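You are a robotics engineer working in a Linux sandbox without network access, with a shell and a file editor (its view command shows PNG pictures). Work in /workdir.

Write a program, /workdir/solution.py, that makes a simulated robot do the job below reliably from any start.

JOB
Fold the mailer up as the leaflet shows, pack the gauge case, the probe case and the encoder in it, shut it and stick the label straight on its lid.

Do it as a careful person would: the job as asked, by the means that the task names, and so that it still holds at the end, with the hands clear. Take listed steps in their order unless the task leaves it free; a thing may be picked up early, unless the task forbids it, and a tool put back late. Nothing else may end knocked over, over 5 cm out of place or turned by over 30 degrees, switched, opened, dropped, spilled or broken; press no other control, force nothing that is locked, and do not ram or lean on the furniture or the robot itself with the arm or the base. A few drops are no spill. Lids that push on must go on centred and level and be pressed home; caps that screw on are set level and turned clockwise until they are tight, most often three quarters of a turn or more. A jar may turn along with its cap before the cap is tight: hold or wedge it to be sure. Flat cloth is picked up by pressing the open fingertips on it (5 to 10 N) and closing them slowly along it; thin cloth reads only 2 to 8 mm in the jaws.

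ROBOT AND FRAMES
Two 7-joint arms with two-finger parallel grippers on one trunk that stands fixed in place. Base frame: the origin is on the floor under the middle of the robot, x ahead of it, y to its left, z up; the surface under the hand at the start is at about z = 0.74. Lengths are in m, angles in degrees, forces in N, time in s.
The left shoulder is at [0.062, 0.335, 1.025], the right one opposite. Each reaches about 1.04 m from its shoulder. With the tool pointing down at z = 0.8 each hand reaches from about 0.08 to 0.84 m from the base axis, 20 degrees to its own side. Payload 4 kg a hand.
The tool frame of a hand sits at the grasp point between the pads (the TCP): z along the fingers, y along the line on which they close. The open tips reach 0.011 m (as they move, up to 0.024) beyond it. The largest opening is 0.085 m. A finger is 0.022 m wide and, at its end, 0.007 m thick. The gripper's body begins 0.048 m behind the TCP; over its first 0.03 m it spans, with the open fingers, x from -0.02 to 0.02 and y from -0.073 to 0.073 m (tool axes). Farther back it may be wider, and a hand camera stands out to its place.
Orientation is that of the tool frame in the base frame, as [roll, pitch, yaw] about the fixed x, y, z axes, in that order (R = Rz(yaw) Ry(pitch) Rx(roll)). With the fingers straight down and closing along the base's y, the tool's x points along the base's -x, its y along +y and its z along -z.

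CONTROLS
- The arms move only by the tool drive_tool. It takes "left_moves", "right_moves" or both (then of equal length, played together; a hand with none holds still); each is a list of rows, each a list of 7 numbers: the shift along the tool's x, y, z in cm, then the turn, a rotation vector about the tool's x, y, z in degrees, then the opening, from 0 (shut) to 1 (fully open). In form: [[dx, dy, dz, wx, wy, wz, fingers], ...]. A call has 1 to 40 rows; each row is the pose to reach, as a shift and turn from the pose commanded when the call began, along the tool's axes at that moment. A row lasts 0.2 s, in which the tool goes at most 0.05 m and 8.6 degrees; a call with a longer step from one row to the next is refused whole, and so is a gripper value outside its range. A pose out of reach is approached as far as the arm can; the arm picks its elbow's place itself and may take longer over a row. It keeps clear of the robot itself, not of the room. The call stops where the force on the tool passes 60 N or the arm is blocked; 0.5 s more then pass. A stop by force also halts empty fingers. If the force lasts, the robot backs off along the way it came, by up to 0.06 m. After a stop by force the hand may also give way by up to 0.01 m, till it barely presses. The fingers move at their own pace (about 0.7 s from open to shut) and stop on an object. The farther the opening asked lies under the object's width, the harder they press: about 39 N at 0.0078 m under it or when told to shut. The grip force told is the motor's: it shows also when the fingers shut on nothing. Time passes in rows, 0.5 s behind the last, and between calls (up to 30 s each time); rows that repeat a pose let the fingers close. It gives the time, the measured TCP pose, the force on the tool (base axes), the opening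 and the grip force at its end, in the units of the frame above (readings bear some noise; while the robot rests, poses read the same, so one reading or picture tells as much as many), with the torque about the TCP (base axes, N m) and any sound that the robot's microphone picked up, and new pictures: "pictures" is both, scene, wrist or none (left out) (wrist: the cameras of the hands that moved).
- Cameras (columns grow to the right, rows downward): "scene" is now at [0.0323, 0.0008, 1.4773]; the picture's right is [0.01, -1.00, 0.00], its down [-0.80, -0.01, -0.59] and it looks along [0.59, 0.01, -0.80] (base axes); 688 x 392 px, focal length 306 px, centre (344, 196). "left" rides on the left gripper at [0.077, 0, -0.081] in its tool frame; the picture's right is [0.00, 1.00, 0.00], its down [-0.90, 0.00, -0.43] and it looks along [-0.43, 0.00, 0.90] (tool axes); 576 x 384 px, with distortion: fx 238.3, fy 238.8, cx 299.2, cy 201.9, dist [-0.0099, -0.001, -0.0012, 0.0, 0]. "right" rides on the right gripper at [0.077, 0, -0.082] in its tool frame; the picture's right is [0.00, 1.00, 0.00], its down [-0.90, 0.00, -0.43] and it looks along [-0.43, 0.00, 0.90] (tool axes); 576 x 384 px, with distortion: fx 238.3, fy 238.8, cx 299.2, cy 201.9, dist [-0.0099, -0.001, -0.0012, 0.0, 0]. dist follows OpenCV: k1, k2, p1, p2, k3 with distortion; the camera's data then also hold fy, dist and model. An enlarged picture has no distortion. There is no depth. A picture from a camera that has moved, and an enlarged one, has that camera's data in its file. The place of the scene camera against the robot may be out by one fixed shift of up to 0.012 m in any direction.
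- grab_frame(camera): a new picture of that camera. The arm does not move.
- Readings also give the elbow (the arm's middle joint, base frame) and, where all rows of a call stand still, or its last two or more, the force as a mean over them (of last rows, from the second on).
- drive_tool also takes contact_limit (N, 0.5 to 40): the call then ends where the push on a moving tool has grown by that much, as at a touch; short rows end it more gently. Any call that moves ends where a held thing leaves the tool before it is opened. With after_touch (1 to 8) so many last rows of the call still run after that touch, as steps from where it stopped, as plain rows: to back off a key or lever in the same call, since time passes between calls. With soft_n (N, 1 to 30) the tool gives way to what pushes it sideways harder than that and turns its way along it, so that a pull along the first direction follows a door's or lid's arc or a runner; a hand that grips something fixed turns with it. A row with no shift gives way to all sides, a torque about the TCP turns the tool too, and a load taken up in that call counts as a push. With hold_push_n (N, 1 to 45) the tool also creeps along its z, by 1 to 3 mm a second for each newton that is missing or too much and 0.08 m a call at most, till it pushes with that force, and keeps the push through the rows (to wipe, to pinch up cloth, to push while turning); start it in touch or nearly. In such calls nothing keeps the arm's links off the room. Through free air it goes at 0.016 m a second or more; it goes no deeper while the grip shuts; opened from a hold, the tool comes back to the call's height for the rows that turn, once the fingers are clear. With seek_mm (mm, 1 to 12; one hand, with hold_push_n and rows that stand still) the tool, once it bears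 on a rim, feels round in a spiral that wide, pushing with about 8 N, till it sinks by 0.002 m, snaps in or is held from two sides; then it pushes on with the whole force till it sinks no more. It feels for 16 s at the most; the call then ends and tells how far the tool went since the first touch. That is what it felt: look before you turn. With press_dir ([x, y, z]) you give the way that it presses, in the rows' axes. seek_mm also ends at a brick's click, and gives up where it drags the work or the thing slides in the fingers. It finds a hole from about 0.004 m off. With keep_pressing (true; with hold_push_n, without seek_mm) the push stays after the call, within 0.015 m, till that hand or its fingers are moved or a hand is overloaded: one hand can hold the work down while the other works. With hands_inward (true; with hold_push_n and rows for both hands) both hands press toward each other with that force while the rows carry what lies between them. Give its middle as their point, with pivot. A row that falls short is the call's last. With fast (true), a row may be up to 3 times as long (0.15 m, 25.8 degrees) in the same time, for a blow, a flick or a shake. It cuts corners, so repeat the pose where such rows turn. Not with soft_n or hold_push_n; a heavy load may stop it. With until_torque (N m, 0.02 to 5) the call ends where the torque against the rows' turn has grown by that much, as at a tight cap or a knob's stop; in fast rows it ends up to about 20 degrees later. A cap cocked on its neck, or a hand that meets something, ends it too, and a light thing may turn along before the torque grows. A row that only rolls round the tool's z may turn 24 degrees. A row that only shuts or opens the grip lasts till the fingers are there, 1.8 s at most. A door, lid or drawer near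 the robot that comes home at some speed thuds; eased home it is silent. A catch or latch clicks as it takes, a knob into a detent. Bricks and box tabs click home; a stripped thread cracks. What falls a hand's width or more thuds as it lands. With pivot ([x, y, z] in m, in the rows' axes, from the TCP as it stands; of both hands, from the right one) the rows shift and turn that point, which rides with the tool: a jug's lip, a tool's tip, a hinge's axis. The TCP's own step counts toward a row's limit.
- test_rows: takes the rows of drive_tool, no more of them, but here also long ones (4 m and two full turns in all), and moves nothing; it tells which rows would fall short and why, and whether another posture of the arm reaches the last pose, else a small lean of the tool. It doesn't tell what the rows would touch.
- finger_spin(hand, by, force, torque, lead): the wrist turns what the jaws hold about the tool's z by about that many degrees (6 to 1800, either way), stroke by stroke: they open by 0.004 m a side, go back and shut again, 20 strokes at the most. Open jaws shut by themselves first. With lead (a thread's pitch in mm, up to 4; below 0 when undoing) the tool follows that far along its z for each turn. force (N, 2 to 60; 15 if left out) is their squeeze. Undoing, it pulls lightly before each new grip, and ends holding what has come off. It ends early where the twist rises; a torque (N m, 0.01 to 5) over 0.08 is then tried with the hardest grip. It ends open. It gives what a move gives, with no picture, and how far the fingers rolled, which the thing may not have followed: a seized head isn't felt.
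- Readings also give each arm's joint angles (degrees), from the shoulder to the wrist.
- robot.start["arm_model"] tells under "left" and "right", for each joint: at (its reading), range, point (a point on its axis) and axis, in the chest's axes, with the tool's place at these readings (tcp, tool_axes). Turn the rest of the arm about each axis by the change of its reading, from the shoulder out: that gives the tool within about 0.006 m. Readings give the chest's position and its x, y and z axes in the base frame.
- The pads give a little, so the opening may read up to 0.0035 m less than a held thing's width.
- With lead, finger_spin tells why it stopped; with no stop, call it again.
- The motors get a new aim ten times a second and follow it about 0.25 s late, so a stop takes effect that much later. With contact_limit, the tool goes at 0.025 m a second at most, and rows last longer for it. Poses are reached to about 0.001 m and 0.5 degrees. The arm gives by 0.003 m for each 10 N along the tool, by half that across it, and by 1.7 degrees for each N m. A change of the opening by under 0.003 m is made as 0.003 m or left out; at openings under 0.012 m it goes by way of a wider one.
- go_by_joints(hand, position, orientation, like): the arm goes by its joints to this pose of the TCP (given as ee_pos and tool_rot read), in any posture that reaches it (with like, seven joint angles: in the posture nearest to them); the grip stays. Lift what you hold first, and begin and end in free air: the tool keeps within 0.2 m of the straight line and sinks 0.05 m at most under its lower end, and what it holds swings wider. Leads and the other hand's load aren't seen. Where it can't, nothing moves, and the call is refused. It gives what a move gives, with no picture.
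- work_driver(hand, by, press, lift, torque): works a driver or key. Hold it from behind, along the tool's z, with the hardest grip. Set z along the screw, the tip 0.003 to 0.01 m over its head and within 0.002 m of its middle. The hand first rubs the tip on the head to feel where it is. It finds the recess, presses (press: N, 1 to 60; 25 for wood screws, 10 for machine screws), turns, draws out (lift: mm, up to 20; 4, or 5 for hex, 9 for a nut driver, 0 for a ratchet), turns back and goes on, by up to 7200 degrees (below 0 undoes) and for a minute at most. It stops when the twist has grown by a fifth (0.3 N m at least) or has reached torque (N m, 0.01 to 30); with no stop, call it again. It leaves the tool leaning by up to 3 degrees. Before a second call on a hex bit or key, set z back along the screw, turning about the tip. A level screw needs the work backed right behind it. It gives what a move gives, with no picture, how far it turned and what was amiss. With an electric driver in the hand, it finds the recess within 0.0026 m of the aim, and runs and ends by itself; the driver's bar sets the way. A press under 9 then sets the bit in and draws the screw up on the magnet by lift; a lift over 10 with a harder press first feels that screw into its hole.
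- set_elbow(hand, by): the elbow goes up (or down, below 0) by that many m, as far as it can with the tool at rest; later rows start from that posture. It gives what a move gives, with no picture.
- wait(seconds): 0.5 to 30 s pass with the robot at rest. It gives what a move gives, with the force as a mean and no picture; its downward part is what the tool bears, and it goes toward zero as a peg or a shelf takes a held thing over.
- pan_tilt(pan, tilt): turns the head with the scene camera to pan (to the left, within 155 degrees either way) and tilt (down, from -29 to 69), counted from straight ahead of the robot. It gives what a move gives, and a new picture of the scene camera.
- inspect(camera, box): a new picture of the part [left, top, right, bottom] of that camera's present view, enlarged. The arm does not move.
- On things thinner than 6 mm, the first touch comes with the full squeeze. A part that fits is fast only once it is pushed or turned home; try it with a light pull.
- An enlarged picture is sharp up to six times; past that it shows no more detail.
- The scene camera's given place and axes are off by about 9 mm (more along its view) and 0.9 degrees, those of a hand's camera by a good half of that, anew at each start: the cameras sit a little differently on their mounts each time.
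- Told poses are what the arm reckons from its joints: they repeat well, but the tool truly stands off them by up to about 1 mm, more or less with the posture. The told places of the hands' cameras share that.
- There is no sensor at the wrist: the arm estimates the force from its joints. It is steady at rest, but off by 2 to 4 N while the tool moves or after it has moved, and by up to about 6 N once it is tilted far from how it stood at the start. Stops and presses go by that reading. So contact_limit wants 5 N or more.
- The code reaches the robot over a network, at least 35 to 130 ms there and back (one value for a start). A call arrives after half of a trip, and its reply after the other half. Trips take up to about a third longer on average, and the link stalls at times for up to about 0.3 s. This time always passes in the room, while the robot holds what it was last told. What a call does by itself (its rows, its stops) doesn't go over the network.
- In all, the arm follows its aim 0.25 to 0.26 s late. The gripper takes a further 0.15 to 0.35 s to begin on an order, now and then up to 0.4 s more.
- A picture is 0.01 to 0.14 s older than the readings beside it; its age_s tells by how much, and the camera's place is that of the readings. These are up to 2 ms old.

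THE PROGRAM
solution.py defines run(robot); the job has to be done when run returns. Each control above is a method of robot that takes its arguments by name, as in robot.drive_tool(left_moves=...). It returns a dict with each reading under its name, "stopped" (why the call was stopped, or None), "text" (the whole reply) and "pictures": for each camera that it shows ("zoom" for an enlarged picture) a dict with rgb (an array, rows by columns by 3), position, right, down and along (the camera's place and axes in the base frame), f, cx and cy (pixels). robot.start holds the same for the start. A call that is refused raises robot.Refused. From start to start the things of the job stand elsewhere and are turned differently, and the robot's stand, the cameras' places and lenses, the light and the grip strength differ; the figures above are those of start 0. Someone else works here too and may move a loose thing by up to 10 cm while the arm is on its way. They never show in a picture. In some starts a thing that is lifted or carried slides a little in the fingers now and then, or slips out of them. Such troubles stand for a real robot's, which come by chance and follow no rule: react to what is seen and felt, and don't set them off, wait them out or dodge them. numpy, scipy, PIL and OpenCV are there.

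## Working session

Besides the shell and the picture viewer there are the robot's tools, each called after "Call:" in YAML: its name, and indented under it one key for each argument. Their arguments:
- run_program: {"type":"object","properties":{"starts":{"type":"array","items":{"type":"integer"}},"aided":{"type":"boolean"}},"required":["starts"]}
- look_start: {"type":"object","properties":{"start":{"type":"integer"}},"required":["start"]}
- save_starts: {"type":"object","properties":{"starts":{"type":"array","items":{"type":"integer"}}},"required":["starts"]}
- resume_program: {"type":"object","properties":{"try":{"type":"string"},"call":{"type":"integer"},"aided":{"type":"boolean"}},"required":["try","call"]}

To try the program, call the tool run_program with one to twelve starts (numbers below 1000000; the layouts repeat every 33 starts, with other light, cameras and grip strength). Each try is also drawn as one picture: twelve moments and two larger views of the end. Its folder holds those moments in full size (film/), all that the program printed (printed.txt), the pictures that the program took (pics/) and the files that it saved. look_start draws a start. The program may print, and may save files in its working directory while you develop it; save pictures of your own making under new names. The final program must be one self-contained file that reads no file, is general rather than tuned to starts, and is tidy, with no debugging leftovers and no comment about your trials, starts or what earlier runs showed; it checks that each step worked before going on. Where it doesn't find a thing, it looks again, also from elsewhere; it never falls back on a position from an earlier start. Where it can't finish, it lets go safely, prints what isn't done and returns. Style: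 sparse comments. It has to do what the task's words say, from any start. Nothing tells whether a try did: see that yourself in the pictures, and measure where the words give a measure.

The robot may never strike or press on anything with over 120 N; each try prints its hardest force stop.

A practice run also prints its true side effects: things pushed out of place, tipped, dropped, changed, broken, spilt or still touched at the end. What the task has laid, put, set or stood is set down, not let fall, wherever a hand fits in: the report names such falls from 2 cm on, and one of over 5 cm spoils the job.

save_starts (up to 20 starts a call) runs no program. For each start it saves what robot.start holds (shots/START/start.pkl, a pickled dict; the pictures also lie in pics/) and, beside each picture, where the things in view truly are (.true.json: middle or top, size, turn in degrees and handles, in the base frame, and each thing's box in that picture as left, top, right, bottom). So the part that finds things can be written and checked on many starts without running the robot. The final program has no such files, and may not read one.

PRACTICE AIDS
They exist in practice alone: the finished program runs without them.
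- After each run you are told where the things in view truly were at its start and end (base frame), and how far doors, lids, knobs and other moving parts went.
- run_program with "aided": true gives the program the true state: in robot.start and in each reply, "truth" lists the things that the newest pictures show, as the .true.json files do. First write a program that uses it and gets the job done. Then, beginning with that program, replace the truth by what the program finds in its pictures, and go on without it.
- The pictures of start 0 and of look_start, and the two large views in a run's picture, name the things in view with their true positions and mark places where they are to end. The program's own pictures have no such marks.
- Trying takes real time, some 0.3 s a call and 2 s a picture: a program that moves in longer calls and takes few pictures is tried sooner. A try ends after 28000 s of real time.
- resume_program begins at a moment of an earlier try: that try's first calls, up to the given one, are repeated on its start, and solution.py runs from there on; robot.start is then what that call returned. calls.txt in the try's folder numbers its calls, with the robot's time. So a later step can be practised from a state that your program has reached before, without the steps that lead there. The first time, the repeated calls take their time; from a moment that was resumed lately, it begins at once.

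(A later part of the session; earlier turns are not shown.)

```bash
cd /workdir; ls; wc -l solution.py; grep -c "# dev" solution.py
```

```text
__pycache__
dev
dry.py
lg.sh
pics
runs
shots
sm.sh
solution.py
src
start0
sweep.py
1678 solution.py
0
```

Call:
run_program:
  starts: [20,21,22,23,24,25]

```text
start 20: the program ran to its end; ended at 1051 s after 463 calls; force stops 0; side effects: none; picture: runs/073_start20/film.png
truly, at the start (base frame, m): mailer middle [0.534, -0.07, 0.741], turned -130.0 degrees; gauge case middle [0.575, 0.327, 0.748], turned -154.0 degrees; mailer inside top [0.537, -0.073, 0.743], turned -130.0 degrees; probe case middle [0.712, 0.347, 0.748], turned 51.0 degrees; encoder middle [0.82, 0.269, 0.748], turned -32.0 degrees; label middle [0.645, -0.489, 0.815], turned -109.0 degrees; mailer left front ear middle [0.542, 0.099, 0.741], turned to -0.0 degrees (shut 90.0, open 0.0); mailer right outer wall middle [0.44, -0.182, 0.741], turned to -0.0 degrees (shut 90.0, open 0.0); mailer right wall top middle [0.414, -0.213, 0.741], turned to 0.0 degrees (shut 90.0, open 0.0); mailer right inner wall middle [0.388, -0.244, 0.741], turned to 0.0 degrees (shut 90.0, open 0.0); mailer right front ear middle [0.368, -0.107, 0.741], turned to -0.0 degrees (shut 90.0, open 0.0); mailer right back ear middle [0.525, -0.24, 0.741], turned to 0.0 degrees (shut 90.0, open 0.0); mailer left inner wall middle [0.68, 0.104, 0.741], turned to 0.0 degrees (shut 90.0, open 0.0); mailer left wall top middle [0.654, 0.073, 0.741], turned to 0.0 degrees (shut 90.0, open 0.0); mailer front wall middle [0.454, -0.003, 0.741], turned to 0.0 degrees (shut 90.0, open 0.0); mailer left outer wall middle [0.628, 0.042, 0.741], turned to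 0.0 degrees (shut 90.0, open 0.0)
truly, at the end (base frame, m): label middle [0.508, 0.012, 0.816], turned -92.0 degrees; mailer left wall top middle [0.512, 0.139, 0.817], turned to 84.4 degrees (shut 90.0, open 0.0); mailer left inner wall middle [0.512, 0.135, 0.78], turned to 95.0 degrees (shut 90.0, open 0.0); mailer right wall top middle [0.508, -0.071, 0.817], turned to 82.0 degrees (shut 90.0, open 0.0); label feeder middle [0.676, -0.5, 0.777], turned -109.0 degrees; mailer right outer wall middle [0.508, -0.074, 0.779], turned to 89.7 degrees (shut 90.0, open 0.0); mailer right lid wing middle [0.509, -0.063, 0.786], turned to 90.7 degrees (shut 90.0, open 0.0); mailer right inner wall middle [0.508, -0.067, 0.78], turned to 97.4 degrees (shut 90.0, open 0.0); mailer lid middle [0.511, 0.034, 0.814], turned to 91.3 degrees (shut 90.0, open 0.0)
truly, parts that move: mailer left front ear turns from 90 (shut) to 0 (open) degrees: -0 at the start, -77.9 to 172 on the way, 89.6 at the end; mailer right outer wall turns from 90 (shut) to 0 (open) degrees: -0 at the start, -0 to 90.4 on the way, 89.7 at the end; mailer right wall top turns from 90 (shut) to 0 (open) degrees: 0 at the start, 0 to 84.7 on the way, 82 at the end; mailer right inner wall turns from 90 (shut) to 0 (open) degrees: 0 at the start, -0.1 to 124.7 on the way, 97.4 at the end; mailer right front ear turns from 90 (shut) to 0 (open) degrees: -0 at the start, -77.9 to 169.1 on the way, 89.6 at the end; mailer right back ear turns from 90 (shut) to 0 (open) degrees: 0 at the start, -78.8 to 165.9 on the way, 89.6 at the end; mailer left inner wall turns from 90 (shut) to 0 (open) degrees: 0 at the start, -0.1 to 123.7 on the way, 95 at the end; mailer left wall top turns from 90 (shut) to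 0 (open) degrees: 0 at the start, 0 to 86.9 on the way, 84.4 at the end
The mailer is folded, packed, shut and labelled.

start 21: the program ran to its end; ended at 961 s after 426 calls; force stops 0; side effects: none; picture: runs/073_start21/film.png
truly, at the start (base frame, m): mailer middle [0.508, 0.038, 0.741], turned -99.0 degrees; gauge case middle [0.576, 0.374, 0.748], turned -89.0 degrees; mailer inside top [0.512, 0.037, 0.743], turned -99.0 degrees; probe case middle [0.576, 0.494, 0.748], turned 136.0 degrees; encoder middle [0.722, 0.242, 0.748], turned 41.0 degrees; label middle [0.718, -0.34, 0.815], turned -74.0 degrees; mailer left inner wall middle [0.543, 0.263, 0.741], turned to 0.0 degrees (shut 90.0, open 0.0); mailer right outer wall middle [0.486, -0.106, 0.741], turned to -0.0 degrees (shut 90.0, open 0.0); mailer right front ear middle [0.386, -0.08, 0.741], turned to -0.0 degrees (shut 90.0, open 0.0); mailer left wall top middle [0.537, 0.223, 0.741], turned to 0.0 degrees (shut 90.0, open 0.0); mailer left front ear middle [0.427, 0.187, 0.741], turned to -0.0 degrees (shut 90.0, open 0.0); mailer right wall top middle [0.48, -0.147, 0.741], turned to 0.0 degrees (shut 90.0, open 0.0); mailer left outer wall middle [0.53, 0.182, 0.741], turned to -0.0 degrees (shut 90.0, open 0.0); mailer right inner wall middle [0.474, -0.187, 0.741], turned to 0.0 degrees (shut 90.0, open 0.0); mailer front wall middle [0.406, 0.054, 0.741], turned to 0.0 degrees (shut 90.0, open 0.0); mailer right back ear middle [0.59, -0.111, 0.741], turned to 0.0 degrees (shut 90.0, open 0.0)
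truly, at the end (base frame, m): label middle [0.497, 0.015, 0.816], turned -94.0 degrees; mailer left wall top middle [0.509, 0.142, 0.817], turned to 80.2 degrees (shut 90.0, open 0.0); mailer left inner wall middle [0.509, 0.138, 0.781], turned to 99.2 degrees (shut 90.0, open 0.0); mailer right wall top middle [0.495, -0.068, 0.817], turned to 78.2 degrees (shut 90.0, open 0.0); mailer right outer wall middle [0.495, -0.071, 0.779], turned to 89.7 degrees (shut 90.0, open 0.0); mailer lid middle [0.503, 0.037, 0.814], turned to 91.1 degrees (shut 90.0, open 0.0); mailer right inner wall middle [0.495, -0.064, 0.781], turned to 101.1 degrees (shut 90.0, open 0.0)
truly, parts that move: mailer left inner wall turns from 90 (shut) to 0 (open) degrees: 0 at the start, -0.1 to 123.4 on the way, 99.2 at the end; mailer right outer wall turns from 90 (shut) to 0 (open) degrees: -0 at the start, -0 to 90.4 on the way, 89.7 at the end; mailer right front ear turns from 90 (shut) to 0 (open) degrees: -0 at the start, -78.1 to 168.4 on the way, 89.6 at the end; mailer left wall top turns from 90 (shut) to 0 (open) degrees: 0 at the start, 0 to 82.4 on the way, 80.2 at the end; mailer left front ear turns from 90 (shut) to 0 (open) degrees: -0 at the start, -78.1 to 169 on the way, 89.6 at the end; mailer right wall top turns from 90 (shut) to 0 (open) degrees: 0 at the start, 0 to 80.7 on the way, 78.2 at the end; mailer left outer wall turns from 90 (shut) to 0 (open) degrees: -0 at the start, -0 to 90.4 on the way, 89.7 at the end; mailer right inner wall turns from 90 (shut) to 0 (open) degrees: 0 at the start, 0 to 125.1 on the way, 101.1 at the end
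The mailer is folded, packed, shut and labelled.

start 22: the program ran to its end; ended at 952 s after 419 calls; force stops 0; side effects: none; picture: runs/073_start22/film.png
truly, at the start (base frame, m): mailer middle [0.512, 0.007, 0.741], turned -95.0 degrees; gauge case middle [0.431, 0.397, 0.748], turned 85.0 degrees; mailer inside top [0.516, 0.007, 0.743], turned -95.0 degrees; probe case middle [0.587, 0.396, 0.748], turned -7.0 degrees; encoder middle [0.748, 0.4, 0.748], turned 25.0 degrees; label middle [0.689, -0.429, 0.815], turned -73.0 degrees; mailer right front ear middle [0.399, -0.12, 0.741], turned to -0.0 degrees (shut 90.0, open 0.0); mailer front wall middle [0.409, 0.015, 0.741], turned to 0.0 degrees (shut 90.0, open 0.0); mailer right outer wall middle [0.5, -0.139, 0.741], turned to 0.0 degrees (shut 90.0, open 0.0); mailer right wall top middle [0.497, -0.179, 0.741], turned to 0.0 degrees (shut 90.0, open 0.0); mailer left inner wall middle [0.53, 0.233, 0.741], turned to 0.0 degrees (shut 90.0, open 0.0); mailer right back ear middle [0.604, -0.136, 0.741], turned to 0.0 degrees (shut 90.0, open 0.0); mailer right inner wall middle [0.494, -0.219, 0.741], turned to 0.0 degrees (shut 90.0, open 0.0); mailer back wall middle [0.616, -0.001, 0.741], turned to -0.0 degrees (shut 90.0, open 0.0); mailer left wall top middle [0.527, 0.193, 0.741], turned to 0.0 degrees (shut 90.0, open 0.0); mailer left front ear middle [0.42, 0.15, 0.741], turned to -0.0 degrees (shut 90.0, open 0.0)
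truly, at the end (base frame, m): label middle [0.435, 0.012, 0.816], turned -92.0 degrees; mailer left wall top middle [0.44, 0.14, 0.817], turned to 79.0 degrees (shut 90.0, open 0.0); mailer left outer wall middle [0.44, 0.143, 0.779], turned to 89.7 degrees (shut 90.0, open 0.0); mailer left inner wall middle [0.44, 0.136, 0.781], turned to 100.4 degrees (shut 90.0, open 0.0); mailer right wall top middle [0.434, -0.07, 0.817], turned to 78.8 degrees (shut 90.0, open 0.0); mailer right outer wall middle [0.434, -0.074, 0.779], turned to 89.7 degrees (shut 90.0, open 0.0); mailer lid middle [0.437, 0.035, 0.814], turned to 91.1 degrees (shut 90.0, open 0.0); mailer right inner wall middle [0.434, -0.066, 0.781], turned to 100.6 degrees (shut 90.0, open 0.0); label feeder middle [0.721, -0.419, 0.777], turned -73.0 degrees
truly, parts that move: mailer right front ear turns from 90 (shut) to 0 (open) degrees: -0 at the start, -78.1 to 168 on the way, 89.6 at the end; mailer front wall turns from 90 (shut) to 0 (open) degrees: 0 at the start, -0.2 to 161.6 on the way, 89.3 at the end; mailer right outer wall turns from 90 (shut) to 0 (open) degrees: 0 at the start, 0 to 90.3 on the way, 89.7 at the end; mailer right wall top turns from 90 (shut) to 0 (open) degrees: 0 at the start, 0 to 81 on the way, 78.8 at the end; mailer left inner wall turns from 90 (shut) to 0 (open) degrees: 0 at the start, -0.1 to 122.3 on the way, 100.4 at the end; mailer right back ear turns from 90 (shut) to 0 (open) degrees: 0 at the start, -78.8 to 166.4 on the way, 89.6 at the end; mailer right inner wall turns from 90 (shut) to 0 (open) degrees: 0 at the start, -0.1 to 120.5 on the way, 100.6 at the end; mailer back wall turns from 90 (shut) to 0 (open) degrees: -0 at the start, -0 to 162.1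 on the way, 91 at the end
The mailer is folded, packed, shut and labelled.

start 23: the program ran to its end; ended at 987 s after 431 calls; force stops 0; side effects: none; picture: runs/073_start23/film.png
truly, at the start (base frame, m): mailer middle [0.56, -0.033, 0.741], turned -92.0 degrees; gauge case middle [0.51, 0.298, 0.748], turned -99.0 degrees; mailer inside top [0.564, -0.033, 0.743], turned -92.0 degrees; probe case middle [0.723, 0.348, 0.748], turned 97.0 degrees; encoder middle [0.618, 0.445, 0.748], turned -15.0 degrees; label middle [0.768, -0.375, 0.815], turned -51.0 degrees; mailer right outer wall middle [0.555, -0.179, 0.741], turned to 0.0 degrees (shut 90.0, open 0.0); mailer right front ear middle [0.453, -0.164, 0.741], turned to -0.0 degrees (shut 90.0, open 0.0); mailer right wall top middle [0.554, -0.22, 0.741], turned to 0.0 degrees (shut 90.0, open 0.0); mailer right inner wall middle [0.553, -0.26, 0.741], turned to 0.0 degrees (shut 90.0, open 0.0); mailer front wall middle [0.456, -0.029, 0.741], turned to 0.0 degrees (shut 90.0, open 0.0); mailer right back ear middle [0.658, -0.171, 0.741], turned to 0.0 degrees (shut 90.0, open 0.0); mailer back wall middle [0.664, -0.036, 0.741], turned to -0.0 degrees (shut 90.0, open 0.0); mailer left inner wall middle [0.567, 0.194, 0.741], turned to 0.0 degrees (shut 90.0, open 0.0); mailer left wall top middle [0.566, 0.154, 0.741], turned to 0.0 degrees (shut 90.0, open 0.0); mailer right lid wing middle [0.763, -0.165, 0.741], turned to 0.0 degrees (shut 90.0, open 0.0)
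truly, at the end (base frame, m): label middle [0.491, 0.013, 0.816], turned -91.0 degrees; mailer left wall top middle [0.495, 0.138, 0.817], turned to 81.8 degrees (shut 90.0, open 0.0); mailer left inner wall middle [0.495, 0.134, 0.78], turned to 97.6 degrees (shut 90.0, open 0.0); mailer right wall top middle [0.488, -0.072, 0.817], turned to 80.0 degrees (shut 90.0, open 0.0); mailer right outer wall middle [0.488, -0.075, 0.779], turned to 89.7 degrees (shut 90.0, open 0.0); mailer right inner wall middle [0.488, -0.068, 0.781], turned to 99.4 degrees (shut 90.0, open 0.0); mailer lid middle [0.492, 0.033, 0.814], turned to 91.1 degrees (shut 90.0, open 0.0)
truly, parts that move: mailer right outer wall turns from 90 (shut) to 0 (open) degrees: 0 at the start, 0 to 90.4 on the way, 89.7 at the end; mailer right front ear turns from 90 (shut) to 0 (open) degrees: -0 at the start, -78 to 170.5 on the way, 89.6 at the end; mailer right wall top turns from 90 (shut) to 0 (open) degrees: 0 at the start, 0 to 82.4 on the way, 80 at the end; mailer right inner wall turns from 90 (shut) to 0 (open) degrees: 0 at the start, 0 to 124.9 on the way, 99.4 at the end; mailer front wall turns from 90 (shut) to 0 (open) degrees: 0 at the start, -1 to 161.5 on the way, 89.3 at the end; mailer right back ear turns from 90 (shut) to 0 (open) degrees: 0 at the start, -78.8 to 164.2 on the way, 89.6 at the end; mailer back wall turns from 90 (shut) to 0 (open) degrees: -0 at the start, -0 to 162.1 on the way, 91 at the end; mailer left inner wall turns from 90 (shut) to 0 (open) degrees: 0 at the start, -0.1 to 122.8 on the way, 97.6 at the end
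The mailer is folded, packed, shut and labelled.

start 24: the program ran to its end; ended at 969 s after 433 calls; force stops 0; side effects: none; picture: runs/073_start24/film.png
truly, at the start (base frame, m): mailer middle [0.526, 0.107, 0.741], turned -61.0 degrees; gauge case middle [0.536, 0.553, 0.748], turned 28.0 degrees; mailer inside top [0.53, 0.109, 0.743], turned -61.0 degrees; probe case middle [0.412, 0.487, 0.748], turned -127.0 degrees; encoder middle [0.557, 0.397, 0.748], turned 43.0 degrees; label middle [0.594, -0.327, 0.815], turned -72.0 degrees; mailer left inner wall middle [0.417, 0.307, 0.741], turned to 0.0 degrees (shut 90.0, open 0.0); mailer front wall middle [0.435, 0.058, 0.741], turned to 0.0 degrees (shut 90.0, open 0.0); mailer left wall top middle [0.437, 0.271, 0.741], turned to 0.0 degrees (shut 90.0, open 0.0); mailer left back ear middle [0.552, 0.275, 0.741], turned to 0.0 degrees (shut 90.0, open 0.0); mailer left outer wall middle [0.456, 0.235, 0.741], turned to -0.0 degrees (shut 90.0, open 0.0); mailer right front ear middle [0.5, -0.061, 0.741], turned to -0.0 degrees (shut 90.0, open 0.0); mailer left lid wing middle [0.648, 0.316, 0.741], turned to 0.0 degrees (shut 90.0, open 0.0); mailer left front ear middle [0.371, 0.177, 0.741], turned to -0.0 degrees (shut 90.0, open 0.0); mailer right outer wall middle [0.596, -0.021, 0.741], turned to -0.0 degrees (shut 90.0, open 0.0); mailer right wall top middle [0.615, -0.057, 0.741], turned to 0.0 degrees (shut 90.0, open 0.0)
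truly, at the end (base frame, m): label middle [0.427, 0.043, 0.816], turned -91.0 degrees; mailer left wall top middle [0.434, 0.172, 0.817], turned to 82.9 degrees (shut 90.0, open 0.0); mailer left outer wall middle [0.435, 0.175, 0.779], turned to 89.7 degrees (shut 90.0, open 0.0); mailer left inner wall middle [0.434, 0.168, 0.78], turned to 96.5 degrees (shut 90.0, open 0.0); label feeder middle [0.626, -0.317, 0.777], turned -72.0 degrees; mailer lid middle [0.433, 0.066, 0.814], turned to 91.1 degrees (shut 90.0, open 0.0); mailer right wall top middle [0.431, -0.039, 0.817], turned to 78.7 degrees (shut 90.0, open 0.0); mailer front wall middle [0.366, 0.067, 0.779], turned to 89.4 degrees (shut 90.0, open 0.0); mailer tuck flap middle [0.369, 0.067, 0.778], turned to 88.6 degrees (shut 90.0, open 0.0); mailer back wall middle [0.499, 0.065, 0.779], turned to 90.9 degrees (shut 90.0, open 0.0)
truly, parts that move: mailer left inner wall turns from 90 (shut) to 0 (open) degrees: 0 at the start, -0.1 to 124.7 on the way, 96.5 at the end; mailer front wall turns from 90 (shut) to 0 (open) degrees: 0 at the start, -0.1 to 161.7 on the way, 89.4 at the end; mailer left wall top turns from 90 (shut) to 0 (open) degrees: 0 at the start, 0 to 85.9 on the way, 82.9 at the end; mailer left back ear turns from 90 (shut) to 0 (open) degrees: 0 at the start, -78.8 to 169.6 on the way, 89.6 at the end; mailer left outer wall turns from 90 (shut) to 0 (open) degrees: -0 at the start, -0 to 90.4 on the way, 89.7 at the end; mailer right front ear turns from 90 (shut) to 0 (open) degrees: -0 at the start, -78.6 to 170.1 on the way, 89.6 at the end; mailer left lid wing turns from 90 (shut) to 0 (open) degrees: 0 at the start, -0.8 to 172 on the way, 93.5 at the end; mailer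 left front ear turns from 90 (shut) to 0 (open) degrees: -0 at the start, -78.6 to 172 on the way, 89.6 at the end
The mailer is folded, packed, shut and labelled.

start 25: the program ran to its end; ended at 967 s after 421 calls; force stops 0; side effects: none; picture: runs/073_start25/film.png
truly, at the start (base frame, m): mailer middle [0.419, 0.034, 0.741], turned -93.0 degrees; gauge case middle [0.54, 0.445, 0.748], turned -125.0 degrees; mailer inside top [0.423, 0.034, 0.743], turned -93.0 degrees; probe case middle [0.59, 0.287, 0.748], turned -57.0 degrees; encoder middle [0.396, 0.383, 0.748], turned -167.0 degrees; label middle [0.678, -0.322, 0.815], turned -112.0 degrees; mailer front wall middle [0.315, 0.039, 0.741], turned to 0.0 degrees (shut 90.0, open 0.0); mailer right outer wall middle [0.412, -0.112, 0.741], turned to -0.0 degrees (shut 90.0, open 0.0); mailer right front ear middle [0.31, -0.096, 0.741], turned to -0.0 degrees (shut 90.0, open 0.0); mailer right wall top middle [0.41, -0.153, 0.741], turned to 0.0 degrees (shut 90.0, open 0.0); mailer left inner wall middle [0.429, 0.261, 0.741], turned to 0.0 degrees (shut 90.0, open 0.0); mailer back wall middle [0.523, 0.029, 0.741], turned to -0.0 degrees (shut 90.0, open 0.0); mailer right back ear middle [0.515, -0.106, 0.741], turned to 0.0 degrees (shut 90.0, open 0.0); mailer right inner wall middle [0.408, -0.193, 0.741], turned to 0.0 degrees (shut 90.0, open 0.0); mailer left wall top middle [0.427, 0.221, 0.741], turned to 0.0 degrees (shut 90.0, open 0.0); mailer left front ear middle [0.322, 0.174, 0.741], turned to -0.0 degrees (shut 90.0, open 0.0)
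truly, at the end (base frame, m): label middle [0.397, 0.013, 0.816], turned -91.0 degrees; mailer left wall top middle [0.403, 0.139, 0.817], turned to 80.4 degrees (shut 90.0, open 0.0); mailer left outer wall middle [0.403, 0.142, 0.779], turned to 89.7 degrees (shut 90.0, open 0.0); mailer left inner wall middle [0.403, 0.135, 0.781], turned to 99.0 degrees (shut 90.0, open 0.0); mailer right wall top middle [0.398, -0.071, 0.816], turned to 91.1 degrees (shut 90.0, open 0.0); mailer right outer wall middle [0.398, -0.075, 0.779], turned to 89.6 degrees (shut 90.0, open 0.0); mailer lid middle [0.401, 0.034, 0.814], turned to 91.1 degrees (shut 90.0, open 0.0); mailer right lid wing middle [0.399, -0.062, 0.786], turned to 93.5 degrees (shut 90.0, open 0.0); mailer right inner wall middle [0.398, -0.068, 0.779], turned to 88.4 degrees (shut 90.0, open 0.0); label feeder middle [0.709, -0.334, 0.777], turned -112.0 degrees
truly, parts that move: mailer front wall turns from 90 (shut) to 0 (open) degrees: 0 at the start, -1 to 161.7 on the way, 89.4 at the end; mailer right outer wall turns from 90 (shut) to 0 (open) degrees: -0 at the start, -0 to 90.3 on the way, 89.6 at the end; mailer right front ear turns from 90 (shut) to 0 (open) degrees: -0 at the start, -78.5 to 167.2 on the way, 89.6 at the end; mailer right wall top turns from 90 (shut) to 0 (open) degrees: 0 at the start, 0 to 94.1 on the way, 91.1 at the end; mailer left inner wall turns from 90 (shut) to 0 (open) degrees: 0 at the start, 0 to 100.4 on the way, 99 at the end; mailer back wall turns from 90 (shut) to 0 (open) degrees: -0 at the start, -0 to 162 on the way, 90.9 at the end; mailer right back ear turns from 90 (shut) to 0 (open) degrees: 0 at the start, -78.8 to 166.3 on the way, 89.6 at the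 end; mailer right inner wall turns from 90 (shut) to 0 (open) degrees: 0 at the start, 0 to 121.6 on the way, 88.4 at the end
The mailer is folded, packed, shut and labelled.
```

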